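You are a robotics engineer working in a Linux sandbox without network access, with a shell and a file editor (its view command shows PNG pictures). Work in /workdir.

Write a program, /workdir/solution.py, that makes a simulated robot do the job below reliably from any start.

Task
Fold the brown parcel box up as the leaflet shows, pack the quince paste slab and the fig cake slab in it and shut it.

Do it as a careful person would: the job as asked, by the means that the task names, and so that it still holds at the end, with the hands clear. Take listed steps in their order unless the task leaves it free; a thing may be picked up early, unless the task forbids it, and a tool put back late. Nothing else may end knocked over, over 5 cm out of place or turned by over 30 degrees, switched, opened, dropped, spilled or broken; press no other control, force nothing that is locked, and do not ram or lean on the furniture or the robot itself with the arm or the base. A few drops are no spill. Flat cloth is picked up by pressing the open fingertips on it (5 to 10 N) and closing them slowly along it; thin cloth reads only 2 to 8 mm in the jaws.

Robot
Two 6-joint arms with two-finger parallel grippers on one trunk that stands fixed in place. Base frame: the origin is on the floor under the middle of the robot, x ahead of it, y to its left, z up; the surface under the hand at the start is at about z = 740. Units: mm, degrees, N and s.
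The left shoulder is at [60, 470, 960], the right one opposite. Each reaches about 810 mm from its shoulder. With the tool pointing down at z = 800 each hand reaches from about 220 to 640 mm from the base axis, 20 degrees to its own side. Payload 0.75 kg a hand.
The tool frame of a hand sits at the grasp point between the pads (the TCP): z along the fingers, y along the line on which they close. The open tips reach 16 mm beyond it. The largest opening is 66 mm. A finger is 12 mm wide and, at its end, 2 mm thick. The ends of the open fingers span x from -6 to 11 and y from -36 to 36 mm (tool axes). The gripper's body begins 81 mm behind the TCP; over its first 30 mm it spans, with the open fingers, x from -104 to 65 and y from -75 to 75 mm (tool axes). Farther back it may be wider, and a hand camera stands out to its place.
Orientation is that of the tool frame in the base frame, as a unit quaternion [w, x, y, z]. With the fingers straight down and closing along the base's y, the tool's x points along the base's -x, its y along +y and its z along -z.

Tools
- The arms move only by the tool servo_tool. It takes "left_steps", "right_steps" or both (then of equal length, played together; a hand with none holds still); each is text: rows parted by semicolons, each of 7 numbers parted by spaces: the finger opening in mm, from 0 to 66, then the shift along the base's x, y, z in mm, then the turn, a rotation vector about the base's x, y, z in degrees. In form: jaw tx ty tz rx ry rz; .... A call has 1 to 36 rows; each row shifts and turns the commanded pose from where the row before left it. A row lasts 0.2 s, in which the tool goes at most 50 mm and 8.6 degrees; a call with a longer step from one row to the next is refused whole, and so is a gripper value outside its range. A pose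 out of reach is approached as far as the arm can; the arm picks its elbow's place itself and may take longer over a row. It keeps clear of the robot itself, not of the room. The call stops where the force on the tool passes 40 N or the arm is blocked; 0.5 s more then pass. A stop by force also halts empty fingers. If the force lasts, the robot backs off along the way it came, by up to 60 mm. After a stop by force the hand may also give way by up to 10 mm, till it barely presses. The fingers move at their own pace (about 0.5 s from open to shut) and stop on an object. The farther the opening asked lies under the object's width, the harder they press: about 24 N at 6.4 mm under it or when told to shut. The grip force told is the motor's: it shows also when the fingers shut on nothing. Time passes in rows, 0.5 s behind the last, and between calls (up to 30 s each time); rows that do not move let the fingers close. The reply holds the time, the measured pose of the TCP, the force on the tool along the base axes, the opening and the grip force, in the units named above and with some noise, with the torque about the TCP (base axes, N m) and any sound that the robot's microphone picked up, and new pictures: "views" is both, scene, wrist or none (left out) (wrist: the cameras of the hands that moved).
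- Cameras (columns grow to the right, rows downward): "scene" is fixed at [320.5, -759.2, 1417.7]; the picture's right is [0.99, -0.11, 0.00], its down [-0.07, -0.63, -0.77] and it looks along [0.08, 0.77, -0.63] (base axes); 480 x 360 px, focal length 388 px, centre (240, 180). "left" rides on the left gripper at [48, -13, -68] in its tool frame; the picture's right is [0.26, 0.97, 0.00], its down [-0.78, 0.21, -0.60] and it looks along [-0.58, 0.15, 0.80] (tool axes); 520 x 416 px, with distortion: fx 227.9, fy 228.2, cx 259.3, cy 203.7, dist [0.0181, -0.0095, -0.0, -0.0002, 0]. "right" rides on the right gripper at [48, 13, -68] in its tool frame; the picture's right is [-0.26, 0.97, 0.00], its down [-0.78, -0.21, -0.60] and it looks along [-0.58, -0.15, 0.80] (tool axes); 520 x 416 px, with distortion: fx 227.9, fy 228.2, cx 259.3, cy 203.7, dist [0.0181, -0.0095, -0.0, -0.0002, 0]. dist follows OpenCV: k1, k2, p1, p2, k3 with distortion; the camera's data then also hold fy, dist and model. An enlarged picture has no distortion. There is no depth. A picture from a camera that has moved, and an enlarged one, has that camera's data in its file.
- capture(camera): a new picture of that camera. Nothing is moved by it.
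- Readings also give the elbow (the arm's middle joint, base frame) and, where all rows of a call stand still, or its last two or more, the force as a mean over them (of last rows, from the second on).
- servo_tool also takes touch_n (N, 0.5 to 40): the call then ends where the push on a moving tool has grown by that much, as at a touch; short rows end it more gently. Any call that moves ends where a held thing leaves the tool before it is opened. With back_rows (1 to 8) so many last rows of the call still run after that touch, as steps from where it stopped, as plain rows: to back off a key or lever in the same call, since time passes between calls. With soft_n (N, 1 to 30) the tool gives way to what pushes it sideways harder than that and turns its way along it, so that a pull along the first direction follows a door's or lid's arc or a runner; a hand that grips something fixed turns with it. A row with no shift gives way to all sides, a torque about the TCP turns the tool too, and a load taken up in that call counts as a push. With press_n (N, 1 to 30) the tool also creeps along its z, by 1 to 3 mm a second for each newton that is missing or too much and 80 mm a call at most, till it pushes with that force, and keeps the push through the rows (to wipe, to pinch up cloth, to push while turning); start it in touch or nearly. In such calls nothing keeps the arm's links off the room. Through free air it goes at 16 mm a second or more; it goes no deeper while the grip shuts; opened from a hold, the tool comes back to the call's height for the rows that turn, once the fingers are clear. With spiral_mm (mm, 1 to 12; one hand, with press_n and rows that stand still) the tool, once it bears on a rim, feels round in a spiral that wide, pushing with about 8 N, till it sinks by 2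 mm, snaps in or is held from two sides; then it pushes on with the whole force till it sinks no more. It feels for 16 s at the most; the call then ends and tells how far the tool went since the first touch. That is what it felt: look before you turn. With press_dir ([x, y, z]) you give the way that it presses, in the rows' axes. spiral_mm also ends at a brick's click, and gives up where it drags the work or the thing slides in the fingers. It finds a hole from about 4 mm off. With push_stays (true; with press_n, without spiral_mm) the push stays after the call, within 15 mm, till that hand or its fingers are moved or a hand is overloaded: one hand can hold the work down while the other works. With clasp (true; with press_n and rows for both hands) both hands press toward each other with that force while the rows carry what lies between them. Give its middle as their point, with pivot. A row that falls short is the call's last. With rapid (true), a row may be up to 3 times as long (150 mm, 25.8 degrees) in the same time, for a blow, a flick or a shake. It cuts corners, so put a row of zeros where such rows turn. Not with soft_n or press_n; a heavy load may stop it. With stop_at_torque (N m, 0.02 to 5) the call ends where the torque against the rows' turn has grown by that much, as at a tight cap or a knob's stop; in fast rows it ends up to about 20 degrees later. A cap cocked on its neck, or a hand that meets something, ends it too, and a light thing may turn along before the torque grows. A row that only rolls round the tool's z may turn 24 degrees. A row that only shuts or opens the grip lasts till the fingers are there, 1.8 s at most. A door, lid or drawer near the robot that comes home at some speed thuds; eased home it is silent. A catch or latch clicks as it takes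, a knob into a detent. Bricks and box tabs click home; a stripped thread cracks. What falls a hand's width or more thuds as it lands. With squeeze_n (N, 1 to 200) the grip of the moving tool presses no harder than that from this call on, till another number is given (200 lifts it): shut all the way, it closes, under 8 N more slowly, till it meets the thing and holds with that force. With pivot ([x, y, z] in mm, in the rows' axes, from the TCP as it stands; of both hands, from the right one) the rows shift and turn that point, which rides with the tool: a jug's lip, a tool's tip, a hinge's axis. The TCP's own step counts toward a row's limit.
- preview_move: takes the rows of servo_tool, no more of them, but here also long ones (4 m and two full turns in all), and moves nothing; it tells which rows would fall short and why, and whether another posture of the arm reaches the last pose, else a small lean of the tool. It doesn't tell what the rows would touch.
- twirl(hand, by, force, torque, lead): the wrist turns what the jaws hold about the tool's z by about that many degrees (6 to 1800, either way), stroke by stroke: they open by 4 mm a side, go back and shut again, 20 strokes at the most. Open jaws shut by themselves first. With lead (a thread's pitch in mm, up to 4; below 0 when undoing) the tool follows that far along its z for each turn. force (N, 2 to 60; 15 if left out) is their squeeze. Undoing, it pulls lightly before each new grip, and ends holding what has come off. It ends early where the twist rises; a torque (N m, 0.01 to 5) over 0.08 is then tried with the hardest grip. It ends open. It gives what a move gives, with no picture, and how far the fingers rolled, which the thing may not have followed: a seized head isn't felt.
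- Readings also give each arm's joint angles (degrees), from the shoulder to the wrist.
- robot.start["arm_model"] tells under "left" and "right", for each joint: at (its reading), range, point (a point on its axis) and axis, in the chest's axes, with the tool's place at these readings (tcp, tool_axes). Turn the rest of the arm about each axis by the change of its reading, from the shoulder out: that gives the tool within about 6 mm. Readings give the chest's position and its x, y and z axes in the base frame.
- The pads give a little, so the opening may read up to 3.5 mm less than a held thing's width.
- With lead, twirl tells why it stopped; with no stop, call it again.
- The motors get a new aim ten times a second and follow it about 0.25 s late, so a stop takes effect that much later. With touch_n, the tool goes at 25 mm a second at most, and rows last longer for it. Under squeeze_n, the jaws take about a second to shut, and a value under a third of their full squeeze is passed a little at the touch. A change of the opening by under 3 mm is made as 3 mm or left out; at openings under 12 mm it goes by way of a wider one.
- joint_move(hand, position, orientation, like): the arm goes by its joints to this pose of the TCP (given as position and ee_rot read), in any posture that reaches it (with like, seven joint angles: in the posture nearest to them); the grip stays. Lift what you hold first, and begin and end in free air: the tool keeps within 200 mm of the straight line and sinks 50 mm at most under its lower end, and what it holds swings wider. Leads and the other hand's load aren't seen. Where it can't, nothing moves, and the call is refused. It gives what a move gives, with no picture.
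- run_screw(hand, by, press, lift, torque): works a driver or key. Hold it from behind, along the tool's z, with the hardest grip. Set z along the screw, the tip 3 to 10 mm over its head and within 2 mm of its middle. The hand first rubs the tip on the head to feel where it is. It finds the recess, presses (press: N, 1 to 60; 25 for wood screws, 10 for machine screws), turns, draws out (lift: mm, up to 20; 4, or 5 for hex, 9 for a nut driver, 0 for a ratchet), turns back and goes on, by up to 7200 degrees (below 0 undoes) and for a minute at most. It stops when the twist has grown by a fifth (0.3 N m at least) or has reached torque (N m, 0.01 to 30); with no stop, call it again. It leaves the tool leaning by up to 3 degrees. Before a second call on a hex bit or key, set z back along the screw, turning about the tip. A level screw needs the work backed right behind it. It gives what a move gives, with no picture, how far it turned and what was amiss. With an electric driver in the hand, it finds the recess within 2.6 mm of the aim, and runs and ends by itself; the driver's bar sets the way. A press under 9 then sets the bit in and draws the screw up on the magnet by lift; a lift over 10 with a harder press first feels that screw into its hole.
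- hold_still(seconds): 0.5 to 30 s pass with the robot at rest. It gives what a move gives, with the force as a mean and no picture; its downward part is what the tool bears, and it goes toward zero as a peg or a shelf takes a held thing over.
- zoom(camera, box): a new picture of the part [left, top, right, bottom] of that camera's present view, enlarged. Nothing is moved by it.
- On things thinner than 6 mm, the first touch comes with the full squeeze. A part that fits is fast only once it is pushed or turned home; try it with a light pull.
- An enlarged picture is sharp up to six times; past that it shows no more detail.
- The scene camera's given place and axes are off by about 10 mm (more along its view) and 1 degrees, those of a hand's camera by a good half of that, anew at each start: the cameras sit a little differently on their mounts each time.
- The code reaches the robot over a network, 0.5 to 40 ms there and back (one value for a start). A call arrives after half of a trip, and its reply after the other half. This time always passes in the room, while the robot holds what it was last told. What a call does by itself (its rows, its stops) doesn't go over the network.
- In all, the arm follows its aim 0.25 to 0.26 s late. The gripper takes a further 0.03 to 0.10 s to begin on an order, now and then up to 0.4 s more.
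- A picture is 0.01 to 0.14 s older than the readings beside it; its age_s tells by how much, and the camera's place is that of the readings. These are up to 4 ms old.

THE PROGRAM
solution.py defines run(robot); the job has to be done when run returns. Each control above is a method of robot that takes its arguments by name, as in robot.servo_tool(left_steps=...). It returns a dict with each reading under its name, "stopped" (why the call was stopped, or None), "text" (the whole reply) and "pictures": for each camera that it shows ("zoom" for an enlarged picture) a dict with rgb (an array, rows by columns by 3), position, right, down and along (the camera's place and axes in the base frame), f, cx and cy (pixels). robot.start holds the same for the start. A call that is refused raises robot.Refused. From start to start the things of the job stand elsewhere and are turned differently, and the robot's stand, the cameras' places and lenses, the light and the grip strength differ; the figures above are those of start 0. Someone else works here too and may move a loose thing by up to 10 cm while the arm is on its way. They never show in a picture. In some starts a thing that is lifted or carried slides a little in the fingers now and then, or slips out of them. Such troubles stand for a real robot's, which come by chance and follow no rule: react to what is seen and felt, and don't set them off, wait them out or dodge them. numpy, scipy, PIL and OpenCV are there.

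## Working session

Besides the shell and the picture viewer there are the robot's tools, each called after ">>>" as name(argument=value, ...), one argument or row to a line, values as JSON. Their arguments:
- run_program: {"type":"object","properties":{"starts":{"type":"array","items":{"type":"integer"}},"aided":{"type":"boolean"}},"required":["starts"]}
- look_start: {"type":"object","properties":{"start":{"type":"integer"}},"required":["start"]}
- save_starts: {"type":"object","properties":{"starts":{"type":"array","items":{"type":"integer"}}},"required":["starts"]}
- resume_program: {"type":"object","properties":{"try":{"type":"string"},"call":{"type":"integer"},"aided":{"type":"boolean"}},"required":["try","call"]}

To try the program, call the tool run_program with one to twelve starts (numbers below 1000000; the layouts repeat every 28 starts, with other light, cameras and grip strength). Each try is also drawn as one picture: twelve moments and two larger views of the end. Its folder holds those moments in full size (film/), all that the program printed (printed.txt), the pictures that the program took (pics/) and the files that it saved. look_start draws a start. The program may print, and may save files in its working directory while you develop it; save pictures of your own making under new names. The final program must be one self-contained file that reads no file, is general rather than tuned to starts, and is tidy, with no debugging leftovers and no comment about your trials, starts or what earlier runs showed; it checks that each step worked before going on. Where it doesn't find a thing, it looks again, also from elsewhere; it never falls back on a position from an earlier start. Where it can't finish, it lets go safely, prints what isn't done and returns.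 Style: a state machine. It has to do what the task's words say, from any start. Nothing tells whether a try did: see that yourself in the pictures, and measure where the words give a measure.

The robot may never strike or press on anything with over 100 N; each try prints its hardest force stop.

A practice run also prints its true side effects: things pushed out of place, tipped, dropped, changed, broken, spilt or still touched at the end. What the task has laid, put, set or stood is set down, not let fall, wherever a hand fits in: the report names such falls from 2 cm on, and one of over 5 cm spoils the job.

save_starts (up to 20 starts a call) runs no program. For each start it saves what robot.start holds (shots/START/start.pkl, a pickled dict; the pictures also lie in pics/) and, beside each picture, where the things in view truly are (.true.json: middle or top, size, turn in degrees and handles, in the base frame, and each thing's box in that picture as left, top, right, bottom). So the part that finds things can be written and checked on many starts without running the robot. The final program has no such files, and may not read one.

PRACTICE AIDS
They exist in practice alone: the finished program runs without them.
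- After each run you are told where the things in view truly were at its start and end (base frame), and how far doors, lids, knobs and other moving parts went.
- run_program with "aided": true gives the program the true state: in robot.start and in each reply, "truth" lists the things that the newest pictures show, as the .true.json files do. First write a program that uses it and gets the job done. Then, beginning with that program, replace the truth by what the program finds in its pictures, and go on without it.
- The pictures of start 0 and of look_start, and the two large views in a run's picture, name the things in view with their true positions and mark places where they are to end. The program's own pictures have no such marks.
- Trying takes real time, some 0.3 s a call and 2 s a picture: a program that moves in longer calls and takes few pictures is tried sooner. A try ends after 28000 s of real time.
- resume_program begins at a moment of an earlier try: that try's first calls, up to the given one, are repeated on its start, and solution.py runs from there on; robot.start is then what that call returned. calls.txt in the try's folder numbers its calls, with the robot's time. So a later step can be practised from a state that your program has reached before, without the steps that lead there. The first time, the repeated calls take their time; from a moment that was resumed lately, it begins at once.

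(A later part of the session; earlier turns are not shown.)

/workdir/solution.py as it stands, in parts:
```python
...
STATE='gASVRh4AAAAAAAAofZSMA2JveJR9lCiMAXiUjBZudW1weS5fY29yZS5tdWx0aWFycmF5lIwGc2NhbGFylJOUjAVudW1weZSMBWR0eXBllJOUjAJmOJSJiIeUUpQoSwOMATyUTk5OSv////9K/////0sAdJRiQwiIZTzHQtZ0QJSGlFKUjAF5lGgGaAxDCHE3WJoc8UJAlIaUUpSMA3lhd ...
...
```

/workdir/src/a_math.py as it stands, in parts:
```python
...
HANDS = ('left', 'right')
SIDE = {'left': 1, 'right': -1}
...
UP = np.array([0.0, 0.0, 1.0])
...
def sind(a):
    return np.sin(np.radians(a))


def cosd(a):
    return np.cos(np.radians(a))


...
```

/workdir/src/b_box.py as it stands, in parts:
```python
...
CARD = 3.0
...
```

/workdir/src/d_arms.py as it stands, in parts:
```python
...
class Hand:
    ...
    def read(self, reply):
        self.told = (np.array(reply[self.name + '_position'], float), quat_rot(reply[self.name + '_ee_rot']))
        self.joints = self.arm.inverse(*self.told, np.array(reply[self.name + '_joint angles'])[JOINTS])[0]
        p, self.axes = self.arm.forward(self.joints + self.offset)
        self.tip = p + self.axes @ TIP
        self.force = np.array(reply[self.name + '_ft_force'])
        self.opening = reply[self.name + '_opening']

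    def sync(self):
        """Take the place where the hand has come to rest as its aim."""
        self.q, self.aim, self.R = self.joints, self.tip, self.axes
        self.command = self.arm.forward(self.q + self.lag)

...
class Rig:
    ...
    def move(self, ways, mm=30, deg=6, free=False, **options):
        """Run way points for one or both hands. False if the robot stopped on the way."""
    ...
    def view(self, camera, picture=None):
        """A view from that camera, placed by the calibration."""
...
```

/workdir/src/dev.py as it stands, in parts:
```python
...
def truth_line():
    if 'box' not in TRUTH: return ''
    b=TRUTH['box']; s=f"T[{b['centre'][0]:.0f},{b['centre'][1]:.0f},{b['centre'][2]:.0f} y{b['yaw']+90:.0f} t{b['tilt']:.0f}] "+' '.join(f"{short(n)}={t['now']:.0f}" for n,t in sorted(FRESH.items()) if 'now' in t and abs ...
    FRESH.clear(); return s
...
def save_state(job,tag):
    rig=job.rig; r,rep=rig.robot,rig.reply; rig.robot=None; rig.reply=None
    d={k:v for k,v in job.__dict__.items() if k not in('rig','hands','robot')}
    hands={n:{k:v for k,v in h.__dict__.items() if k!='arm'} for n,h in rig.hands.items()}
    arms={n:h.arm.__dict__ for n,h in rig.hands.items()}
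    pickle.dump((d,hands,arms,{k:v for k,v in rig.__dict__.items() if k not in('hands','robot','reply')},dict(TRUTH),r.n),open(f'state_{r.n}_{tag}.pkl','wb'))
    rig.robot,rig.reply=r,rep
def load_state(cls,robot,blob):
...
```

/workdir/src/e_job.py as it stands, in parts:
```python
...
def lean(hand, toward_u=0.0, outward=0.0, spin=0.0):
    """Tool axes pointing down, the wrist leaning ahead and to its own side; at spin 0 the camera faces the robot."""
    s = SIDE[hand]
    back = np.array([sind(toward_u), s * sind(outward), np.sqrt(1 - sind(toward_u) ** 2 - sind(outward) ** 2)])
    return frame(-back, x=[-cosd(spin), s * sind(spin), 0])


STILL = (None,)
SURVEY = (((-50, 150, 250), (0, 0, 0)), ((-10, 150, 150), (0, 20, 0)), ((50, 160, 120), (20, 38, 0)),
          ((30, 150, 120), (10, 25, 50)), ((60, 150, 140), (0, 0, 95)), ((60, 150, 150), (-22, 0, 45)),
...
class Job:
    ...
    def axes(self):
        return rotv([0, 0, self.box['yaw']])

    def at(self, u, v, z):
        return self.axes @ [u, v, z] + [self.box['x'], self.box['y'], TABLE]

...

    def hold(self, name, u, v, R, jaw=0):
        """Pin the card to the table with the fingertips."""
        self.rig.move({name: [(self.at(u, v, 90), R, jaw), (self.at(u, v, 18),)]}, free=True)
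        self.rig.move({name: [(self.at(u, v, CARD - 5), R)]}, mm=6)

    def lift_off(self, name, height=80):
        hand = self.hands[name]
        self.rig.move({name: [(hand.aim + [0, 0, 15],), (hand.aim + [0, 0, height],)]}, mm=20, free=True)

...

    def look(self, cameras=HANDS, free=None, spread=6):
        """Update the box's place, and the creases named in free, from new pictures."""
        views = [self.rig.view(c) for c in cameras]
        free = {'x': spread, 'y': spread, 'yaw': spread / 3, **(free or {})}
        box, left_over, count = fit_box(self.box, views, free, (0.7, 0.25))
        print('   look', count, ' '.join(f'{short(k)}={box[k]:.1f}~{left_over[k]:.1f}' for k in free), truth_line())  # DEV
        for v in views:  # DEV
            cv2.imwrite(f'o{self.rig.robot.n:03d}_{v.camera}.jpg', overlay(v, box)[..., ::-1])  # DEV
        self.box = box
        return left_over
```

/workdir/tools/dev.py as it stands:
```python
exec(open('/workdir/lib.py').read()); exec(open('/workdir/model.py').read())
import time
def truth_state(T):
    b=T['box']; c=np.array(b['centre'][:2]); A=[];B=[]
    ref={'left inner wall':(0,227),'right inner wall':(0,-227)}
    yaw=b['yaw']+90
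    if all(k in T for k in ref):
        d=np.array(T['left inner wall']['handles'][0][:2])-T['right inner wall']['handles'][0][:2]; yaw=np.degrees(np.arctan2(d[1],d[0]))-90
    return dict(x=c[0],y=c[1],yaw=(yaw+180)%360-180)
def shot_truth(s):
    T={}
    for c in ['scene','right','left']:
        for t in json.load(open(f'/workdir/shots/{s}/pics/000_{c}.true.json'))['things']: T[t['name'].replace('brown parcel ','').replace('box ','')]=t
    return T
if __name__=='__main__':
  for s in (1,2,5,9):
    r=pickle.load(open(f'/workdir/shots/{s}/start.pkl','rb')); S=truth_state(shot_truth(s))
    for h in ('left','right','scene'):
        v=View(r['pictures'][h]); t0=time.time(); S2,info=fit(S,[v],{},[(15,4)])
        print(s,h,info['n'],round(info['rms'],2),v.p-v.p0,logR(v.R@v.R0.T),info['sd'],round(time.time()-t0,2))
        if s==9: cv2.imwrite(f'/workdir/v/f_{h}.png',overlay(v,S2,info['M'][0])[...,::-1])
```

View /workdir/start0/pics/000_scene.png

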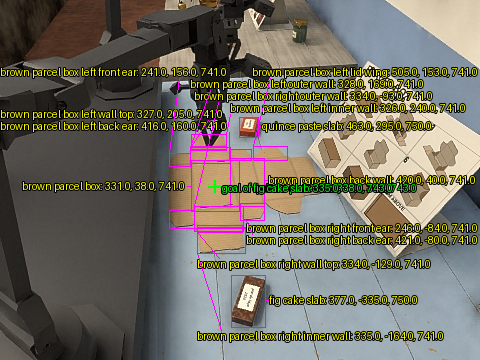

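```bash
cd /workdir; ls v | head -50; ls runs/003_start0 runs/003_start0/pics runs/023_start0 runs/023_start0/pics; cat runs/023_start0/printed.txt | head -30; cat tools/build.py tools/env.py tools/check.py tools/sheet.py; python3 -c "
import json;d=json.load(open('shots/0/pics/000_scene.true.json'));print(json.dumps(d)[:3000])"
```

```text
a.png
b.png
f_left.png
f_right.png
f_scene.png
mosaic.png
scenes0.png
scenes1.png
runs/003_start0:
calls.txt
film
film.png
pics
printed.txt
solution.py

runs/003_start0/pics:
000_left.json
000_left.png
000_right.json
000_right.png
000_scene.json
000_scene.png
001_zoom.json
001_zoom.png
002_zoom.json
002_zoom.png
003_left.json
003_left.png
003_right.json
003_right.png
003_scene.json
003_scene.png
004_right.json
004_right.png
005_zoom.json
005_zoom.png

runs/023_start0:
calls.txt
film
film.png
o013_left.jpg
o021_left.jpg
pics
printed.txt
solution.py

runs/023_start0/pics:
014_scene.json
014_scene.png
019_left.json
019_left.png
025_left.json
025_left.png
029_left.json
029_left.png
   look 95 x=333.8~1.1 y=39.6~1.0 yaw=0.7~0.3 T[332,40,742 y1 t0] 
   in [ 3.7 -0.9  0. ] [-9.6 11.6  7.8]
T[333,38,742 y1 t0] 
   look 142 x=333.2~1.3 y=38.9~0.9 yaw=0.1~0.3 lbe=3.2~1.2 T[333,38,742 y1 t0] 
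"""build.py exp.py [state.pkl]  -> solution.py (dev);  build.py final -> tidy solution.py"""
import sys,glob,base64
parts=sorted(glob.glob('/workdir/src/[a-y]_*.py'))
src=''.join(open(p).read() for p in parts)
if sys.argv[1]=='final':
    src+=open('/workdir/src/z_run.py').read()
    src=''.join(l for l in src.splitlines(True) if not l.rstrip().endswith('# DEV'))
else:
    src+=open('/workdir/src/dev.py').read()
    src+='\nSTATE=%r\n'%(base64.b64encode(open(sys.argv[2],'rb').read()).decode() if len(sys.argv)>2 else None)
    src+=open(sys.argv[1]).read()
open('/workdir/solution.py','w').write(src); compile(src,'solution.py','exec')
import glob,json
exec(''.join(open(p).read() for p in sorted(glob.glob('/workdir/src/[a-y]_*.py')))+open('/workdir/src/dev.py').read())
def shot(s):
    TRUTH.clear()
    for c in ['scene','right','left']: note_truth({'truth':json.load(open(f'/workdir/shots/{s}/pics/000_{c}.true.json'))['things']})
    return pickle.load(open(f'/workdir/shots/{s}/start.pkl','rb'))
class Fake:
    def __init__(s,r): s.start=r
exec(open('/workdir/tools/env.py').read())
def _box(x,y,z,st=6):
    g=[np.linspace(a,b,max(2,int(abs(b-a)/st)+1)) for a,b in (x,y,z)]
    P=np.stack(np.meshgrid(*g,indexing='ij'),-1); m=np.ones(P.shape[:3],bool); m[1:-1,1:-1,1:-1]=False
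    return P[m]
def _finger():
    out=[]
    for z in np.r_[np.arange(0,30,2),np.arange(30,89,4)]:
        x0=np.interp(z,[0,65,73,74,88],[-1.5,-27.5,-27,-20,-20]); x1=np.interp(z,[0,50,62,73,74,88],[8.5,19,27.5,27,20,20])
        y0=np.interp(z,[0,72,88],[0,6.3,7]); y1=np.interp(z,[0,49,70,88],[1.2,23,26.5,26.5])
        out.append(_box((x0,x1),(y0,y1),(-z,-z),2 if z<30 else 4))
    return np.unique(np.vstack(out),axis=0)
FINGER=_finger()
def gripper(name,jaw):
    s=SIDE[name]
    parts={'f+':FINGER+[0,jaw/2,0],'f-':FINGER*[1,-1,1]-[0,jaw/2,0],'rail':_box((-19,19),(-76,76),(-113,-88)),'cam':_box((19,65),(-s*24,s*2),(-108,-86)),
           'block':np.vstack([_box((-115,-65),(-25,25),(-152,-110)),_box((-65,-39),(-20,20),(-150,-128))]),'body':_box((-39,30),(-35,35),(-235,-103),10)}
    return {k:v-[3.5,0,0] for k,v in parts.items()}
def poly_sd(P,poly):
    a=np.array(poly,float); b=np.roll(a,-1,0); d=b-a
    t=np.clip(((P[:,None]-a)*d).sum(-1)/(d*d).sum(-1),0,1); dist=np.linalg.norm(P[:,None]-a-t[...,None]*d,axis=-1).min(1)
    cr=((a[:,1]>P[:,None,1])!=(b[:,1]>P[:,None,1]))&(P[:,None,0]<a[:,0]+(P[:,None,1]-a[:,1])*d[:,0]/np.where(d[:,1]==0,1e-9,d[:,1]))
    return np.where(cr.sum(1)%2==1,-dist,dist)
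def links(hand,q):
    arm=hand.arm; R,t=np.eye(3),np.zeros(3); pts=[]
    for axis,point,turn in zip(arm.axes,arm.points,q-arm.at):
        pts.append(R@point+t); Q=rotv(axis*turn); R,t=R@Q,R@(point-Q@point)+t
    return pts
def cloud(hand,tip,R,jaw,q=None):
    G={k:v@R.T+tip for k,v in gripper(hand.name,jaw).items()}
    if q is not None:
        p=links(hand,q); a=unit(p[4]-p[2]); e1=unit(np.cross(a,[0.1,0.2,1])); e2=np.cross(a,e1)
        G['arm']=np.array([p[2]+(p[4]-p[2])*t+35*(cosd(k)*e1+sind(k)*e2) for t in np.linspace(0,1.1,23) for k in range(0,360,30)])
    return G
def clearance(G,box,skip=(),other=None,limit=12):
    places=placed(box); out={}
    for k,P in G.items():
        out[k,'table']=P[:,2].min()-TABLE
        d=np.c_[P[:,0]-150,P[:,2]-833,793-P[:,2]]; out[k,'platform']=(np.linalg.norm(np.maximum(d,0),axis=1)+np.minimum(d.max(1),0)).min()
        for n in NAMES:
            if n in skip: continue
            R,t=places[n]; L=(P-t)@R; dz=np.abs(L[:,2]-1.5)-1.5; near=dz<limit
            if near.any():
                sd=poly_sd(L[near,:2],PANELS[n][3]); d=np.c_[sd,dz[near]]; v=np.linalg.norm(np.maximum(d,0),axis=1)+np.minimum(d.max(1),0)
                if v.min()<0.5:
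                    ins=sd<0; v=np.minimum(v.min(),0)
                    if k[0]!='f' or 1:
                        cross=(np.abs(L[near,2]-1.5)<3)&ins
                        if cross.any() and (L[near,2][ins]>3).any() and (L[near,2][ins]<0).any(): v=min(v,sd[cross].min())
                out[k,n]=float(np.min(v))
        if other is not None:
            from scipy.spatial import cKDTree
            out[k,'other']=cKDTree(np.vstack(list(other.values()))).query(P)[0].min()-limit
    return ' '.join(f"{a}/{short(b)}:{v:.0f}" for (a,b),v in sorted(out.items(),key=lambda kv:kv[1]) if v<limit)
def fake_rig():
    return Rig(Fake(shot(0)))
def goto(hand,tip,R,jaw=None):
    hand.rows(hand.path([(tip,R,jaw)],30,6)); return hand.q
import sys,glob
from PIL import Image,ImageDraw
def sheet(fs,out,n=3,w=520,h=416,rot=False):
    W=Image.new('RGB',(w*n,h*((len(fs)+n-1)//n)))
    for i,f in enumerate(fs):
        im=Image.open(f).convert('RGB')
        if rot: im=im.rotate(180)
        s=min(w/im.width,h/im.height)
        if abs(s-1)>0.1: im=im.resize((int(im.width*s),int(im.height*s)),Image.LANCZOS)
        ImageDraw.Draw(im).text((3,3),f.split('/')[-1][:-4],fill=(255,255,0))
        W.paste(im,(w*(i%n),h*(i//n)))
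    W.save(out)
if __name__=='__main__':
    import argparse
    p=argparse.ArgumentParser();p.add_argument('fs',nargs='+');p.add_argument('-o',default='v/a.png');p.add_argument('-n',type=int,default=3);p.add_argument('-w',type=int,default=520);p.add_argument('-r',action='store_true')
    a=p.parse_args(); sheet(a.fs,a.o,a.n,a.w,int(a.w*0.8),a.r)
{"time_s": 0.0, "things": [{"name": "brown parcel box", "centre": [331.0, 38.0, 741.0], "size": [196.0, 113.0, 3.0], "yaw": -89.0, "tilt": 0, "foot_top_z": [740.0, 743.0], "box": [191, 160, 239, 211]}, {"name": "quince paste slab", "centre": [463.0, 295.0, 750.0], "size": [88.0, 50.0, 21.0], "yaw": -106.0, "tilt": 0, "foot_top_z": [740.0, 761.0], "box": [239, 117, 258, 137]}, {"name": "brown parcel box inside", "top": [335.0, 38.0, 743.0], "size": [152.0, 86.0], "yaw": -89.0}, {"name": "fig cake slab", "centre": [377.0, -335.0, 750.0], "size": [100.0, 44.0, 20.0], "yaw": -114.0, "tilt": 0, "foot_top_z": [740.0, 760.0], "box": [231, 275, 265, 327]}, {"name": "brown parcel box left back ear", "centre": [416.0, 160.0, 741.0], "handles": [[411.0, 179.0, 741.0]], "moves": "turns", "axis": [1.0, 0.02, 0.0], "pivot": [418.0, 135.0, 741.0], "now": 0.0, "shut_open": [90.0, 0.0], "box": [229, 149, 251, 160]}, {"name": "brown parcel box right wall top", "centre": [334.0, -129.0, 741.0], "moves": "turns", "axis": [-1.0, -0.02, 0.0], "pivot": [334.0, -125.0, 741.0], "now": 0.0, "shut_open": [90.0, 0.0], "box": [197, 225, 242, 232]}, {"name": "brown parcel box right inner wall", "centre": [335.0, -164.0, 741.0], "handles": [[336.0, -188.0, 741.0]], "moves": "turns", "axis": [-1.0, -0.02, 0.0], "pivot": [334.0, -132.0, 741.0], "now": 0.0, "shut_open": [90.0, 0.0], "box": [197, 227, 245, 253]}, {"name": "brown parcel box left wall top", "centre":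 [327.0, 205.0, 741.0], "moves": "turns", "axis": [1.0, 0.02, 0.0], "pivot": [327.0, 201.0, 741.0], "now": 0.0, "shut_open": [90.0, 0.0], "box": [191, 146, 226, 150]}, {"name": "brown parcel box left inner wall", "centre": [326.0, 240.0, 741.0], "handles": [[326.0, 265.0, 741.0]], "moves": "turns", "axis": [1.0, 0.02, 0.0], "pivot": [327.0, 208.0, 741.0], "now": 0.0, "shut_open": [90.0, 0.0], "box": [191, 134, 226, 149]}, {"name": "brown parcel box right outer wall", "centre": [334.0, -93.0, 741.0], "moves": "turns", "axis": [-1.0, -0.02, 0.0], "pivot": [333.0, -60.0, 741.0], "now": -0.0, "shut_open": [90.0, 0.0], "box": [194, 206, 243, 231]}, {"name": "brown parcel box left outer wall", "centre": [328.0, 169.0, 741.0], "moves": "turns", "axis": [1.0, 0.02, 0.0], "pivot": [329.0, 136.0, 741.0], "now": -0.0, "shut_open": [90.0, 0.0], "box": [190, 147, 230, 163]}, {"name": "brown parcel box right front ear", "centre": [246.0, -84.0, 741.0], "handles": [[250.0, -103.0, 741.0]], "moves": "turns", "axis": [-1.0, -0.02, 0.0], "pivot": [243.0, -59.0, 741.0], "now": -0.0, "shut_open": [90.0, 0.0], "box": [169, 210, 194, 228]}, {"name": "brown parcel box left lid wing", "centre": [505.0, 153.0, 741.0], "handles": [[516.0, 177.0, 741.0]], "moves": "turns", "axis": [1.0, 0.02, 0.0], "pivot": [504.0, 129.0, 741.0], "now": 0.0, "shut_open": [90.0, 0.0], "box": [253, 146, 287, 160]}, {"name": "brown parcel box right back ear", "centre": [421.0, -80.0, 741.0], "handles": [[418.0, -99.0, 741.0]], "moves": "turns", "axis": [-1.0, -0.02, 
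```

```bash
cd /workdir; python3 -c "
import json;d=json.load(open('shots/0/pics/000_scene.true.json'))
for t in d['things']:
    if 'moves' in t and 'right' not in t['name']: print(t['name'][17:],t.get('handles'),t['shut_open'],t['pivot'])
"; python3 tools/sheet.py -n 2 -w 760 runs/003_start0/pics/001_zoom.png runs/003_start0/pics/005_zoom.png; cat runs/024_start0/calls.txt | head -5
```

```text
left back ear [[411.0, 179.0, 741.0]] [90.0, 0.0] [418.0, 135.0, 741.0]
left wall top None [90.0, 0.0] [327.0, 201.0, 741.0]
left inner wall [[326.0, 265.0, 741.0]] [90.0, 0.0] [327.0, 208.0, 741.0]
left outer wall None [90.0, 0.0] [329.0, 136.0, 741.0]
left lid wing [[516.0, 177.0, 741.0]] [90.0, 0.0] [504.0, 129.0, 741.0]
left front ear [[244.0, 176.0, 741.0]] [90.0, 0.0] [239.0, 131.0, 741.0]
back wall None [90.0, 0.0] [387.0, 39.0, 741.0]
1 2.0 s servo_tool
2 3.6 s servo_tool
3 5.4 s servo_tool
4 7.8 s servo_tool
5 10.3 s servo_tool
```

View /workdir/v/a.png

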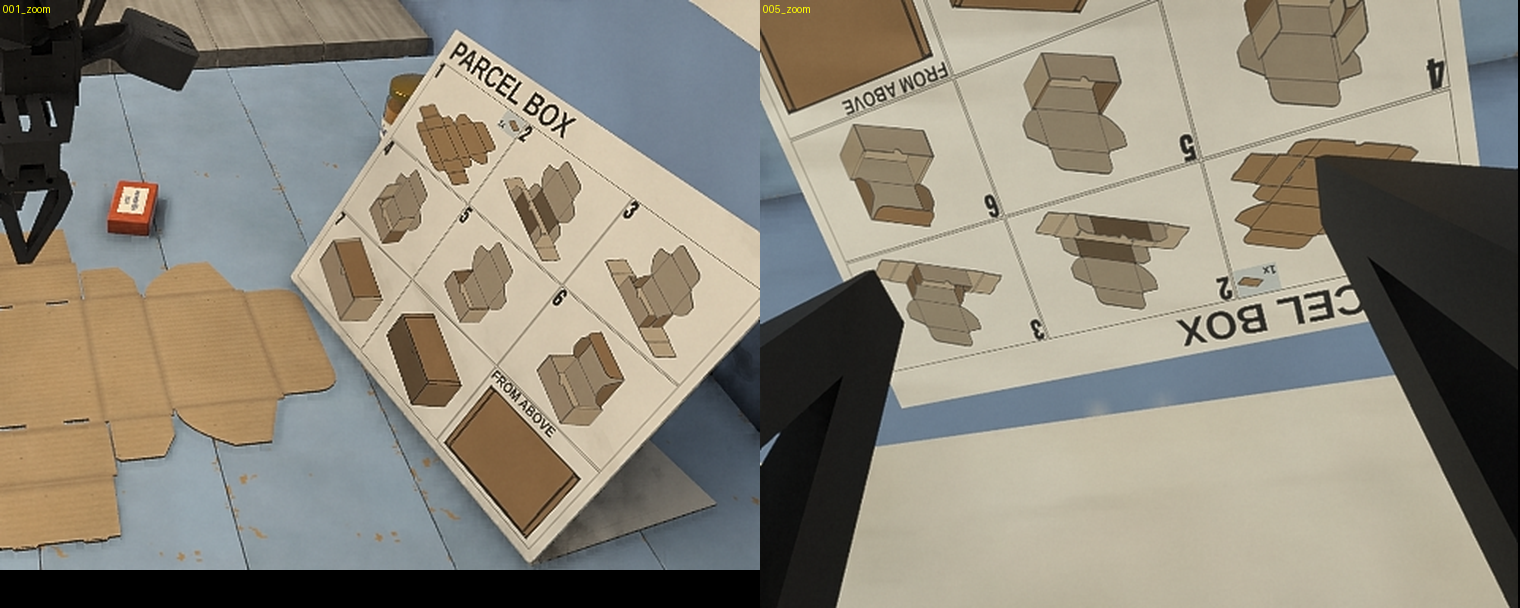

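```bash
cd /workdir; cat > exp.py <<'EOF'
def scoop2(job,name,edge,inward,R,radius,sq,panel):
    rig,hand=job.rig,job.hands[name]; A=job.axes
    touching=edge+33*np.sign(R[:,1]@inward)*R[:,1]+5*abs(R[2,0])*UP
    start=touching-4*inward
    rig.move({name:[(start+40*UP,R,66),(start+12*UP,)]},free=True)
    rig.move({name:[(start-UP,R)]},mm=5); print('  down',A.T@(hand.tip-touching),hand.force)
    touching[2]=hand.tip[2]
    rig.move({name:[(touching+2*inward,)]},mm=2.5); print('  in',A.T@(hand.tip-touching),hand.force)
    rig.move({name:[(None,None,0),STILL,STILL,STILL]},squeeze_n=sq); print('  shut',A.T@(hand.tip-touching),hand.force,hand.opening,rig.reply[name+'_gripper_force'])
    last=0
    for top in (12,24,40,56):
        rig.move({name:[(touching+(2+radius*(1-cosd(a)))*inward+radius*sind(a)*UP,) for a in range(last+4,top+1,4)]},mm=4,views='wrist'); last=top
        print('  ',top,A.T@(hand.tip-touching),hand.force,hand.opening,rig.reply[name+'_gripper_force'],truth_line())
    rig.move({name:[(None,None,66),STILL,STILL,(hand.aim-30*inward,),(hand.aim-40*inward+60*UP,)]},free=True,views='wrist'); print('  rest',truth_line())
def run(robot):
    job=load_state(Job,robot,STATE); rig=job.rig; L=job.hands['left']; A=job.axes
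    for u,v,tilt,r,sq,panel in ((85,147,25,52,4,'left back ear'),(-85,147,10,52,4,'left front ear'),(0,231.8,35,62,4,'left inner'),(188,142.7,20,55,6,'left wing')):
        print(panel)
        rig.move({'left':[(job.at(u,v-17,90),A@lean('left',0,tilt))]},free=True)
        job.hold('right',u,0,A@lean('right',0,25,0),0); job.look(['left']); A=job.axes
        scoop2(job,'left',job.at(u,v,0),A@[0,-1,0],A@lean('left',0,tilt),r,sq,panel)
        job.lift_off('right')
EOF
python3 tools/build.py exp.py runs/017_start0/state_9_cal.pkl
```

```text
(no output)
```

>>> resume_program(
  try="017_start0",
  call=9,
  aided=true,
)

```text
start 0: the program ran to its end; ended at 123 s after 56 calls; force stops 0; side effects: none; picture: runs/025_start0/film.png
truly, at the start (base frame, mm): brown parcel box middle [331.0, 38.0, 741.0], turned -89.0 degrees; quince paste slab middle [463.0, 295.0, 750.0], turned -106.0 degrees; brown parcel box inside top [335.0, 38.0, 743.0], turned -89.0 degrees; fig cake slab middle [377.0, -335.0, 750.0], turned -114.0 degrees; brown parcel box left back ear middle [416.0, 160.0, 741.0], turned to 0.0 degrees (shut 90.0, open 0.0); brown parcel box right wall top middle [334.0, -129.0, 741.0], turned to 0.0 degrees (shut 90.0, open 0.0); brown parcel box right inner wall middle [335.0, -164.0, 741.0], turned to 0.0 degrees (shut 90.0, open 0.0); brown parcel box left wall top middle [327.0, 205.0, 741.0], turned to 0.0 degrees (shut 90.0, open 0.0); brown parcel box left inner wall middle [326.0, 240.0, 741.0], turned to 0.0 degrees (shut 90.0, open 0.0); brown parcel box right outer wall middle [334.0, -93.0, 741.0], turned to -0.0 degrees (shut 90.0, open 0.0); brown parcel box left outer wall middle [328.0, 169.0, 741.0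], turned to -0.0 degrees (shut 90.0, open 0.0); brown parcel box right front ear middle [246.0, -84.0, 741.0], turned to -0.0 degrees (shut 90.0, open 0.0); brown parcel box left lid wing middle [505.0, 153.0, 741.0], turned to 0.0 degrees (shut 90.0, open 0.0); brown parcel box right back ear middle [421.0, -80.0, 741.0], turned to 0.0 degrees (shut 90.0, open 0.0); brown parcel box left front ear middle [241.0, 156.0, 741.0], turned to -0.0 degrees (shut 90.0, open 0.0); brown parcel box back wall middle [420.0, 40.0, 741.0], turned to -0.0 degrees (shut 90.0, open 0.0)
truly, at the end (base frame, mm): brown parcel box middle [333.0, 19.0, 742.0], turned -91.0 degrees; quince paste slab middle [463.0, 295.0, 750.0], turned -106.0 degrees; brown parcel box inside top [337.0, 19.0, 743.0], turned -91.0 degrees; fig cake slab middle [377.0, -335.0, 750.0], turned -114.0 degrees; brown parcel box left lid wing middle [512.0, 126.0, 742.0], turned to 0.2 degrees (shut 90.0, open 0.0); brown parcel box lid middle [509.0, 15.0, 741.0], turned to 0.0 degrees (shut 90.0, open 0.0); brown parcel box tuck flap middle [593.0, 14.0, 742.0], turned to 0.0 degrees (shut 90.0, open 0.0); brown parcel box left back ear middle [423.0, 137.0, 742.0], turned to 0.9 degrees (shut 90.0, open 0.0); brown parcel box back wall middle [422.0, 17.0, 742.0], turned to -0.0 degrees (shut 90.0, open 0.0); brown parcel box right lid wing middle [507.0, -96.0, 742.0], turned to 0.0 degrees (shut 90.0, open 0.0); brown parcel box right back ear middle [418.0, -103.0, 742.0], turned to 0.0 degrees (shut 90.0, open 0.0); brown parcel box left outer wall middle [336.0, 150.0, 742.0], turned to -0.0 degrees (shut 90.0, open 0.0); leaflet middle [758.0, -39.0, 873.0], turned -77.0 degrees; brown parcel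 box right outer wall middle [330.0, -112.0, 742.0], turned to -0.0 degrees (shut 90.0, open 0.0); brown parcel box right wall top middle [329.0, -148.0, 742.0], turned to 0.0 degrees (shut 90.0, open 0.0); brown parcel box front wall middle [244.0, 21.0, 742.0], turned to 0.0 degrees (shut 90.0, open 0.0)
truly, parts that move: brown parcel box left back ear turns from 90 (shut) to 0 (open) degrees: 0 at the start, 0 to 0.9 on the way, 0.9 at the end; brown parcel box right wall top turns from 90 (shut) to 0 (open) degrees: 0 at the start, 0 to 0 on the way, 0 at the end; brown parcel box right inner wall turns from 90 (shut) to 0 (open) degrees: 0 at the start, 0 to 0 on the way, 0 at the end; brown parcel box left wall top turns from 90 (shut) to 0 (open) degrees: 0 at the start, 0 to 0.1 on the way, 0.1 at the end; brown parcel box left inner wall turns from 90 (shut) to 0 (open) degrees: 0 at the start, 0 to 0.1 on the way, 0.1 at the end; brown parcel box right outer wall turns from 90 (shut) to 0 (open) degrees: -0 at the start, -0 to -0 on the way, -0 at the end; brown parcel box left outer wall turns from 90 (shut) to 0 (open) degrees: -0 at the start, -0 to -0 on the way, -0 at the end; brown parcel box right front ear turns from 90 (shut) to 0 (open) degrees: -0 at the start, -0 to -0 on the way, 0 at the end
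left back ear
   look 116 x=334.6~1.1 y=39.8~0.9 yaw=0.8~0.3 T[332,40,742 y1 t0] 
  down [0.7 4.1 0.6] [-8.9  5.   5.9]
  in [ 1.9  0.5 -0.2] [-6.3  5.6  3.6]
  shut [ 0.4 -2.1 -1.4] [-3.1  1.6  0.7] 0.8 0.0
   12 [ 1.5 -2.1  7.6] [-0.7  0.7 -3.9] 0.8 0.1 T[334,30,742 y1 t0] 
   24 [ 1.2 -5.3 18.5] [-0.8  1.2 -3.5] 0.8 0.1 T[334,30,741 y1 t0] 
   40 [  2.  -13.3  30.1] [-0.7  0.9 -4.1] 0.8 0.1 T[334,30,741 y1 t0] 
   56 [  2.3 -24.1  39.8] [-0.9  0.1 -4.1] 0.8 0.0 T[334,30,741 y1 t0] 
  rest T[334,30,742 y1 t0] 
left front ear
   look 130 x=335.7~1.0 y=29.6~1.0 yaw=0.2~0.3 T[333,31,742 y1 t0] 
  down [0.6 3.3 0.4] [-6.7  9.8 13.7]
  in [ 0.7  3.1 -0.4] [-6.8 17.6 18.3]
  shut [ 0.8  3.1 -0.7] [-6.6 16.9 14.9] 62.9 4.3
   12 [0.5 2.  3.8] [-0.9  7.2 -4.3] 60.1 3.6 T[334,31,742 y1 t0] lfe=5
   24 [ 1.  -0.4 15.3] [-0.2  8.5 -3. ] 60.3 3.1 T[334,30,742 y1 t0] lfe=18
   40 [ 2.3 -8.4 27.8] [-0.8 11.8  1.1] 60.6 4.5 T[334,28,741 y1 t0] lfe=33
   56 [  2.5 -26.5  40.1] [-1.5  2.3 -2.5] 41.4 0.0 T[335,28,742 y1 t0] lfe=10
  rest T[335,28,741 y1 t0] lfe=10
left inner
   look 147 x=336.3~1.4 y=28.4~0.8 yaw=-0.2~0.3 T[335,28,741 y1 t0] lfe=10
  down [0.6 3.5 1. ] [-5.4  5.8  8.4]
  in [ 1.6 -0.1 -0.5] [-1.9  5.8 -3.3]
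  shut [ 2.5 -3.8  1.7] [-0.2  0.3 -3.3] 0.0 0.9
   12 [ 1.6 -4.9 13.9] [ 0.9 -0.1 -4.1] 0.0 1.8 T[335,25,741 y0 t0] lfe=10
   24 [ 2.3 -8.8 25.7] [ 1.7  1.7 -3.4] 0.0 1.6 T[335,25,741 y0 t0] lfe=10
   40 [  1.5 -18.2  40.6] [-0.4  0.6 -4.5] 0.0 1.3 T[335,25,741 y0 t0] lfe=10
   56 [  0.7 -30.   52.2] [-0.8  0.8 -3.5] 0.0 1.2 T[335,25,741 y0 t0] lfe=10
  rest T[335,25,741 y0 t0] lfe=10
left wing
REACH right [524.3  27.9 830. ] 64.6 [42. 64. 21. 18. 74. 42.]
REACH right [530.2  30.3 860. ] 2.8 [41. 70. 12. 19. 73. 42.]
   look 71 x=337.1~1.1 y=24.2~1.3 yaw=0.0~0.3 T[335,24,742 y0 t0] lfe=10
  down [-1.5  4.1 -0.1] [ 1.9 -0.7  6.4]
  in [-0.2  0.4  0.4] [-8.9  5.7  2.8]
  shut [-1.7 -1.9 -0.6] [-2.1  1.1  2.7] 0.0 0.1
   12 [-2.6 -1.5  4. ] [-0.9  1.4 -3.5] 0.0 0.1 T[333,19,742 y-1 t0] lfe=10
   24 [-1.9 -5.7 14.5] [-0.8  0.7 -3.4] 0.0 0.0 T[333,19,742 y-1 t0] lfe=10
   40 [ -2.1 -13.2  26.9] [-0.4  0.7 -3.9] 0.0 0.2 T[333,19,742 y-1 t0] lfe=10
   56 [ -2.2 -24.2  37.2] [-6.3  4.4  0.4] 0.0 0.0 T[333,19,742 y-1 t0] lfe=10
  rest T[333,19,742 y-1 t0] 
REACH right [524.3  27.9 753. ] 166.4 [42. 70.  2. 18. 80. 44.]
```

```bash
cd /workdir; cat > exp.py <<'EOF'
def hold2(job,name,u,v,R,n):
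    rig,hand=job.rig,job.hands[name]
    rig.move({name:[(job.at(u,v,90),R,0),(job.at(u,v,18),)]},free=True)
    rig.move({name:[(job.at(u,v,4),R)]},mm=6)
    rig.move({name:[STILL]*4},press_n=n,press_dir=[0,0,-1],push_stays=True)
    print('  hold',job.axes.T@(hand.tip-job.at(u,v,3)),hand.force,rig.reply['t'],rig.reply['text'][:200].split('\n')[0])
def scoop2(job,name,edge,inward,R,radius,sq,panel):
    rig,hand=job.rig,job.hands[name]; A=job.axes; H=job.hands['right']; h0=H.tip
    touching=edge+33*np.sign(R[:,1]@inward)*R[:,1]+5*abs(R[2,0])*UP
    start=touching-4*inward
    rig.move({name:[(start+40*UP,R,66),(start+12*UP,)]},free=True)
    rig.move({name:[(start-UP,R)]},mm=5); print('  down',A.T@(hand.tip-touching),hand.force)
    touching[2]=hand.tip[2]
    rig.move({name:[(touching+3*inward,)]},mm=2.5); print('  in',A.T@(hand.tip-touching),hand.force)
    rig.move({name:[(None,None,0),STILL,STILL,STILL]},squeeze_n=sq); print('  shut',A.T@(hand.tip-touching),hand.force,hand.opening,rig.reply[name+'_gripper_force'],'H',H.tip-h0,H.force)
    last=0
    for top in (12,28,44):
        rig.move({name:[(touching+(3+radius*(1-cosd(a)))*inward+radius*sind(a)*UP,) for a in range(last+4,top+1,4)]},mm=4,views='wrist'); last=top
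        print('  ',top,A.T@(hand.tip-touching),hand.force,hand.opening,rig.reply[name+'_gripper_force'],truth_line(),'H',H.tip-h0,H.force)
    rig.move({name:[(None,None,66),STILL,STILL,(hand.aim-30*inward,),(hand.aim-40*inward+60*UP,)]},free=True,views='wrist'); print('  rest',truth_line())
def run(robot):
    job=load_state(Job,robot,STATE); rig=job.rig; L=job.hands['left']; A=job.axes
    for u,v,tilt,r,sq,panel in ((85,147,25,52,4,'left back ear'),(-85,147,25,52,4,'left front ear'),(0,231.8,35,62,4,'left inner')):
        print(panel)
        rig.move({'left':[(job.at(u,v-17,90),A@lean('left',0,tilt))]},free=True)
        hold2(job,'right',u,0,A@lean('right',0,25,0),10); job.look(['left']); A=job.axes
        scoop2(job,'left',job.at(u,v,0),A@[0,-1,0],A@lean('left',0,tilt),r,sq,panel)
        job.hands['right'].sync(); job.lift_off('right')
EOF
python3 tools/build.py exp.py runs/017_start0/state_9_cal.pkl
```

```text
(no output)
```

>>> resume_program(
  try="017_start0",
  call=9,
  aided=true,
)

```text
start 0: the program ran to its end; ended at 94 s after 42 calls; force stops 0; side effects: none; picture: runs/026_start0/film.png
truly, at the start (base frame, mm): brown parcel box middle [331.0, 38.0, 741.0], turned -89.0 degrees; quince paste slab middle [463.0, 295.0, 750.0], turned -106.0 degrees; brown parcel box inside top [335.0, 38.0, 743.0], turned -89.0 degrees; fig cake slab middle [377.0, -335.0, 750.0], turned -114.0 degrees; brown parcel box left back ear middle [416.0, 160.0, 741.0], turned to 0.0 degrees (shut 90.0, open 0.0); brown parcel box right wall top middle [334.0, -129.0, 741.0], turned to 0.0 degrees (shut 90.0, open 0.0); brown parcel box right inner wall middle [335.0, -164.0, 741.0], turned to 0.0 degrees (shut 90.0, open 0.0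); brown parcel box left wall top middle [327.0, 205.0, 741.0], turned to 0.0 degrees (shut 90.0, open 0.0); brown parcel box left inner wall middle [326.0, 240.0, 741.0], turned to 0.0 degrees (shut 90.0, open 0.0); brown parcel box right outer wall middle [334.0, -93.0, 741.0], turned to -0.0 degrees (shut 90.0, open 0.0); brown parcel box left outer wall middle [328.0, 169.0, 741.0], turned to -0.0 degrees (shut 90.0, open 0.0); brown parcel box right front ear middle [246.0, -84.0, 741.0], turned to -0.0 degrees (shut 90.0, open 0.0); brown parcel box left lid wing middle [505.0, 153.0, 741.0], turned to 0.0 degrees (shut 90.0, open 0.0); brown parcel box right back ear middle [421.0, -80.0, 741.0], turned to 0.0 degrees (shut 90.0, open 0.0); brown parcel box left front ear middle [241.0, 156.0, 741.0], turned to -0.0 degrees (shut 90.0, open 0.0); brown parcel box back wall middle [420.0, 40.0, 741.0], turned to -0.0 degrees (shut 90.0, open 0.0)
truly, at the end (base frame, mm): brown parcel box middle [334.0, 42.0, 742.0], turned -90.0 degrees; quince paste slab middle [463.0, 295.0, 750.0], turned -106.0 degrees; brown parcel box inside top [338.0, 42.0, 743.0], turned -90.0 degrees; fig cake slab middle [377.0, -335.0, 750.0], turned -114.0 degrees; brown parcel box back wall middle [423.0, 41.0, 742.0], turned to -0.0 degrees (shut 90.0, open 0.0); brown parcel box front wall middle [245.0, 42.0, 742.0], turned to 0.0 degrees (shut 90.0, open 0.0); brown parcel box left inner wall middle [334.0, 242.0, 752.0], turned to 19.1 degrees (shut 90.0, open 0.0); brown parcel box right outer wall middle [334.0, -89.0, 742.0], turned to 0.0 degrees (shut 90.0, open 0.0); brown parcel box left wall top middle [334.0, 208.0, 742.0], turned to 0.2 degrees (shut 90.0, open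 0.0); brown parcel box left outer wall middle [334.0, 173.0, 742.0], turned to 0.0 degrees (shut 90.0, open 0.0); brown parcel box left back ear middle [422.0, 160.0, 751.0], turned to 21.9 degrees (shut 90.0, open 0.0); brown parcel box right back ear middle [421.0, -79.0, 742.0], turned to 0.0 degrees (shut 90.0, open 0.0); brown parcel box right front ear middle [246.0, -78.0, 742.0], turned to 0.0 degrees (shut 90.0, open 0.0); brown parcel box left front ear middle [247.0, 160.0, 750.0], turned to 19.6 degrees (shut 90.0, open 0.0); brown parcel box right wall top middle [334.0, -125.0, 742.0], turned to -0.0 degrees (shut 90.0, open 0.0); brown parcel box lid middle [510.0, 41.0, 742.0], turned to -0.0 degrees (shut 90.0, open 0.0)
truly, parts that move: brown parcel box left back ear turns from 90 (shut) to 0 (open) degrees: 0 at the start, 0 to 51.3 on the way, 21.9 at the end; brown parcel box right wall top turns from 90 (shut) to 0 (open) degrees: 0 at the start, 0 to 0 on the way, -0 at the end; brown parcel box right inner wall turns from 90 (shut) to 0 (open) degrees: 0 at the start, 0 to 0 on the way, -0 at the end; brown parcel box left wall top turns from 90 (shut) to 0 (open) degrees: 0 at the start, 0 to 12.5 on the way, 0.2 at the end; brown parcel box left inner wall turns from 90 (shut) to 0 (open) degrees: 0 at the start, 0 to 46.5 on the way, 19.1 at the end; brown parcel box right outer wall turns from 90 (shut) to 0 (open) degrees: -0 at the start, -0 to -0 on the way, 0 at the end; brown parcel box left outer wall turns from 90 (shut) to 0 (open) degrees: -0 at the start, -0 to 0.1 on the way, 0 at the end; brown parcel box right front ear turns from 90 (shut) to 0 (open) degrees: -0 at the start, -0 to -0 on the way, 0 at the end
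left back ear
  hold [ 1.7  3.8 -0.7] [ -7.2 -10.3  12.2] 26.1 t: 26.1
   look 112 x=335.0~1.1 y=41.2~0.9 yaw=0.8~0.3 T[332,41,742 y1 t0] 
  down [1.3 3.2 0.5] [-7.4  3.3  5. ]
  in [ 2.5  0.4 -0.1] [-9.   8.2  4.3]
  shut [ 2.7  2.4 -1.4] [-6.  10.1  3.4] 60.1 3.4 H [ 0.5 -0.   0. ] [ -5.6 -10.8  12.8]
   12 [2.8 2.4 4.2] [-1.6  7.6 -4.1] 60.1 2.8 T[333,42,742 y1 t0] lbe=6 H [0.5 0.1 0. ] [-6.  -9.4 12. ]
   28 [ 4.4 -1.6 18.8] [-2.1  8.5 -2.7] 59.9 2.4 T[333,42,742 y1 t0] lbe=23 H [ 1.  -0.3  0. ] [ -5.6 -10.9  11.8]
   44 [  5.6 -13.3  38.3] [-5.2  8.3  4.3] 51.9 2.3 T[334,42,742 y0 t0] lbe=51 H [ 1.5 -0.2 -0.1] [-5.  -9.1 11.8]
  rest T[334,42,742 y0 t0] lbe=22
left front ear
  hold [ 3.9  4.8 -0.9] [-4.  -9.  13.1] 50.9 t: 50.9
   look 132 x=336.7~1.0 y=43.7~1.0 yaw=-0.5~0.3 T[334,45,742 y0 t0] lbe=22
  down [-0.2  2.5  1.1] [-9.1 10.  14.9]
  in [0.3 2.  0. ] [-9.1 21.6 20.1]
  shut [ 0.7  0.3 -0.6] [-8.6 17.5 15.9] 64.3 3.0 H [ 0.4  0.1 -0. ] [ -4.  -10.9  12.3]
   12 [ 0.5 -0.2  4.9] [-0.8  8.4 -3.9] 64.8 4.6 T[334,45,742 y0 t0] lbe=22 lfe=6 H [ 0.3  0.1 -0.1] [ -5.4 -10.8  13.8]
   28 [ 0.6 -3.8 20.3] [-0.5 12.9 -0.2] 65.0 4.6 T[334,45,742 y0 t0] lbe=22 lfe=23 H [ 0.3  0.1 -0.1] [-5.6 -7.8 12.7]
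   44 [  0.9 -14.7  37.2] [-1.9 12.9  5. ] 64.3 3.3 T[334,45,742 y0 t0] lbe=22 lfe=46 H [ 0.4 -0.  -0. ] [-4.3 -6.8 11.5]
  rest T[334,45,742 y0 t0] lbe=22 lfe=20
left inner
  hold [ 4.3  4.9 -0.6] [-5.4 -8.4 11.8] 73.6 t: 73.6
   look 116 x=336.5~1.4 y=46.8~0.8 yaw=-0.7~0.3 T[335,46,741 y0 t0] lbe=22 lfe=20
  down [0.6 4.1 0.4] [-9.1  8.8 15. ]
  in [2.5 0.4 0.6] [-3.9  6.1  1.1]
  shut [3.9 0.6 0.5] [-4.4  8.3  2.9] 64.3 3.2 H [ 0.3  0.4 -0. ] [-4.2 -9.4 12.4]
   12 [ 3.   1.2 11. ] [ 1.4  6.8 -4.6] 55.4 2.5 T[336,45,741 y0 t0] lbe=22 lfe=20 li=5 lt=5 H [ 0.5  0.2 -0. ] [-5.1 -9.4 11.7]
   28 [ 3.7 -3.7 27.4] [-1.9 10.  -0.6] 52.6 3.0 T[336,45,741 y0 t0] lbe=22 lfe=20 li=14 lt=12 H [ 0.7  0.3 -0.1] [-3.9 -9.2 11.4]
   44 [  4.  -19.2  46.9] [-3.4  7.9  4.3] 38.5 0.4 T[336,45,741 y0 t0] lbe=22 lfe=20 li=46 lt=9 H [ 0.9  0.2 -0.2] [ -4.3 -10.3  10.6]
  rest T[336,45,741 y0 t0] lbe=22 lfe=20 li=19
```

```bash
cd /workdir
python3 - <<'EOF'
s=open('/workdir/src/e_job.py').read()
a=s.index("    def hold(self"); b=s.index("    def look(self")
new='''    def hold(self, name, u, v, R, force=10):
        """Pin the card to the table with the shut fingertips."""
        self.rig.move({name: [(self.at(u, v, 90), R, 0), (self.at(u, v, 18),)]}, free=True)
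        self.rig.move({name: [(self.at(u, v, CARD + 1), R)]}, mm=6)
        self.rig.move({name: [STILL] * 4}, press_n=force, press_dir=[0, 0, -1], push_stays=True)

    def lift_off(self, *names, height=80):
        for name in names:
            self.hands[name].sync()
        self.rig.move({name: [(self.hands[name].aim + 15 * UP,), (self.hands[name].aim + height * UP,)] for name in names},
                      mm=20, free=True)

    def drag(self, goal):
        """Slide the flat blank to a new place under both hands."""
        rig, start = self.rig, dict(self.box)

        def both(z):
            return {h: (self.at(0, SIDE[h] * 130, z), lean(h, 0, 15, 30), 0) for h in HANDS}

        rig.move({h: [both(90)[h], both(18)[h]] for h in HANDS}, free=True)
        rig.move({h: [both(CARD + 1)[h]] for h in HANDS}, mm=6)
        rig.move({h: [STILL] * 3 for h in HANDS}, press_n=3, press_dir=[0, 0, -1])
        ways = {h: [] for h in HANDS}
        steps = int(2 + max(np.hypot(goal['x'] - start['x'], goal['y'] - start['y']) / 8, abs(goal['yaw'] - start['yaw']) / 2.5))
        for part in np.linspace(0, 1, steps)[1:]:
            self.box = {key: start[key] + part * (goal[key] - start[key]) for key in goal}
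            for h in HANDS:
                ways[h].append(both(CARD + 1)[h])
        rig.move(ways, press_n=3, press_dir=[0, 0, -1])
        self.lift_off(*HANDS, height=150)

    def scoop(self, name, edge, inward, R, radius, angle=44):
        """Raise a flat panel by its edge: the outer finger lands beside it, the grip keeps it pressed on the edge,
        and the hand lifts it round its crease."""
        rig, hand = self.rig, self.hands[name]
        touching = astride(edge, inward, R) + 5 * abs(R[2, 0]) * UP
        start = touching - 4 * inward
        rig.move({name: [(start + 80 * UP, R, 66), (start + 12 * UP,)]}, free=True)
        rig.move({name: [(start - UP, R)]}, mm=5)
        touching[2] = hand.tip[2]
        rig.move({name: [(touching + 3 * inward,)]}, mm=2.5)
        print('   in', self.axes.T @ (hand.tip - touching), hand.force)  # DEV
        rig.move({name: [(None, None, 0)] + [STILL] * 3}, squeeze_n=4)
        rig.move({name: [(touching + (3 + radius * (1 - cosd(a))) * inward + radius * sind(a) * UP,)
                         for a in range(4, angle + 1, 4)]}, mm=5)
        print('   up', self.axes.T @ (hand.tip - touching), hand.force, hand.opening)  # DEV

    def fold_over(self, name, crease, inward, R, radius, angles):
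        """Go on from a scoop: the outer fingertip pushes the panel round its crease."""
        def point(a):
            return crease + radius * (sind(a) * UP - cosd(a) * inward) - CARD / 2 * (sind(a) * inward + cosd(a) * UP)

        self.rig.move({name: [(astride(point(a), inward, R), R, 66) for a in angles] + [STILL]}, mm=7)

'''
s=s[:a]+new+s[b:]
s=s.replace('''STILL = (None,)
''','''def astride(point, inward, R, jaw=66):
    """Where the hand is when its outer fingertip is at that point."""
    return point + jaw / 2 * np.sign(R[:, 1] @ inward) * R[:, 1]


STILL = (None,)
''')
open('/workdir/src/e_job.py','w').write(s)
EOF
cat > exp.py <<'EOF'
def peek(job,name,tag=''):
    job.rig.view(name); h=job.hands[name]; print(f'#{job.rig.robot.n}',tag,job.axes.T@(h.tip-h.aim),h.force.round(0),h.opening,truth_line())
def run(robot):
    job=load_state(Job,robot,STATE); rig=job.rig; L=job.hands['left']
    job.drag({'x':340,'y':0,'yaw':0}); job.look(); A=job.axes
    save_state(job,'dragged')
    for u,v,tilt,r,vc,rf in ((88,147,25,52,95,38),(0,231.8,25,62,167,45)):
        R=A@lean('left',0,tilt)
        rig.move({'left':[(job.at(u,v-17,90),R,66)]},free=True)
        job.hold('right',u,-35,A@lean('right',0,25,0)); job.look(['left']); A=job.axes; inw=A@[0,-1,0]
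        job.scoop('left',job.at(u,v,0),inw,R,r); peek(job,'left','scooped')
        z=1.5 if vc<100 else 5
        for angles in (range(70,111,10),range(120,161,10),(170,176),(184,)):
            job.fold_over('left',job.at(u,vc,z),inw,R,rf,angles); peek(job,'left',angles[-1])
        job.fold_over('left',job.at(u,vc,z),inw,R,rf+4,range(170,59,-15))
        rig.move({'left':[(L.aim-25*inw+50*UP,)]},free=True); peek(job,'left','rest')
        job.lift_off('right')
EOF
python3 tools/build.py exp.py runs/017_start0/state_9_cal.pkl
```

```text
(no output)
```

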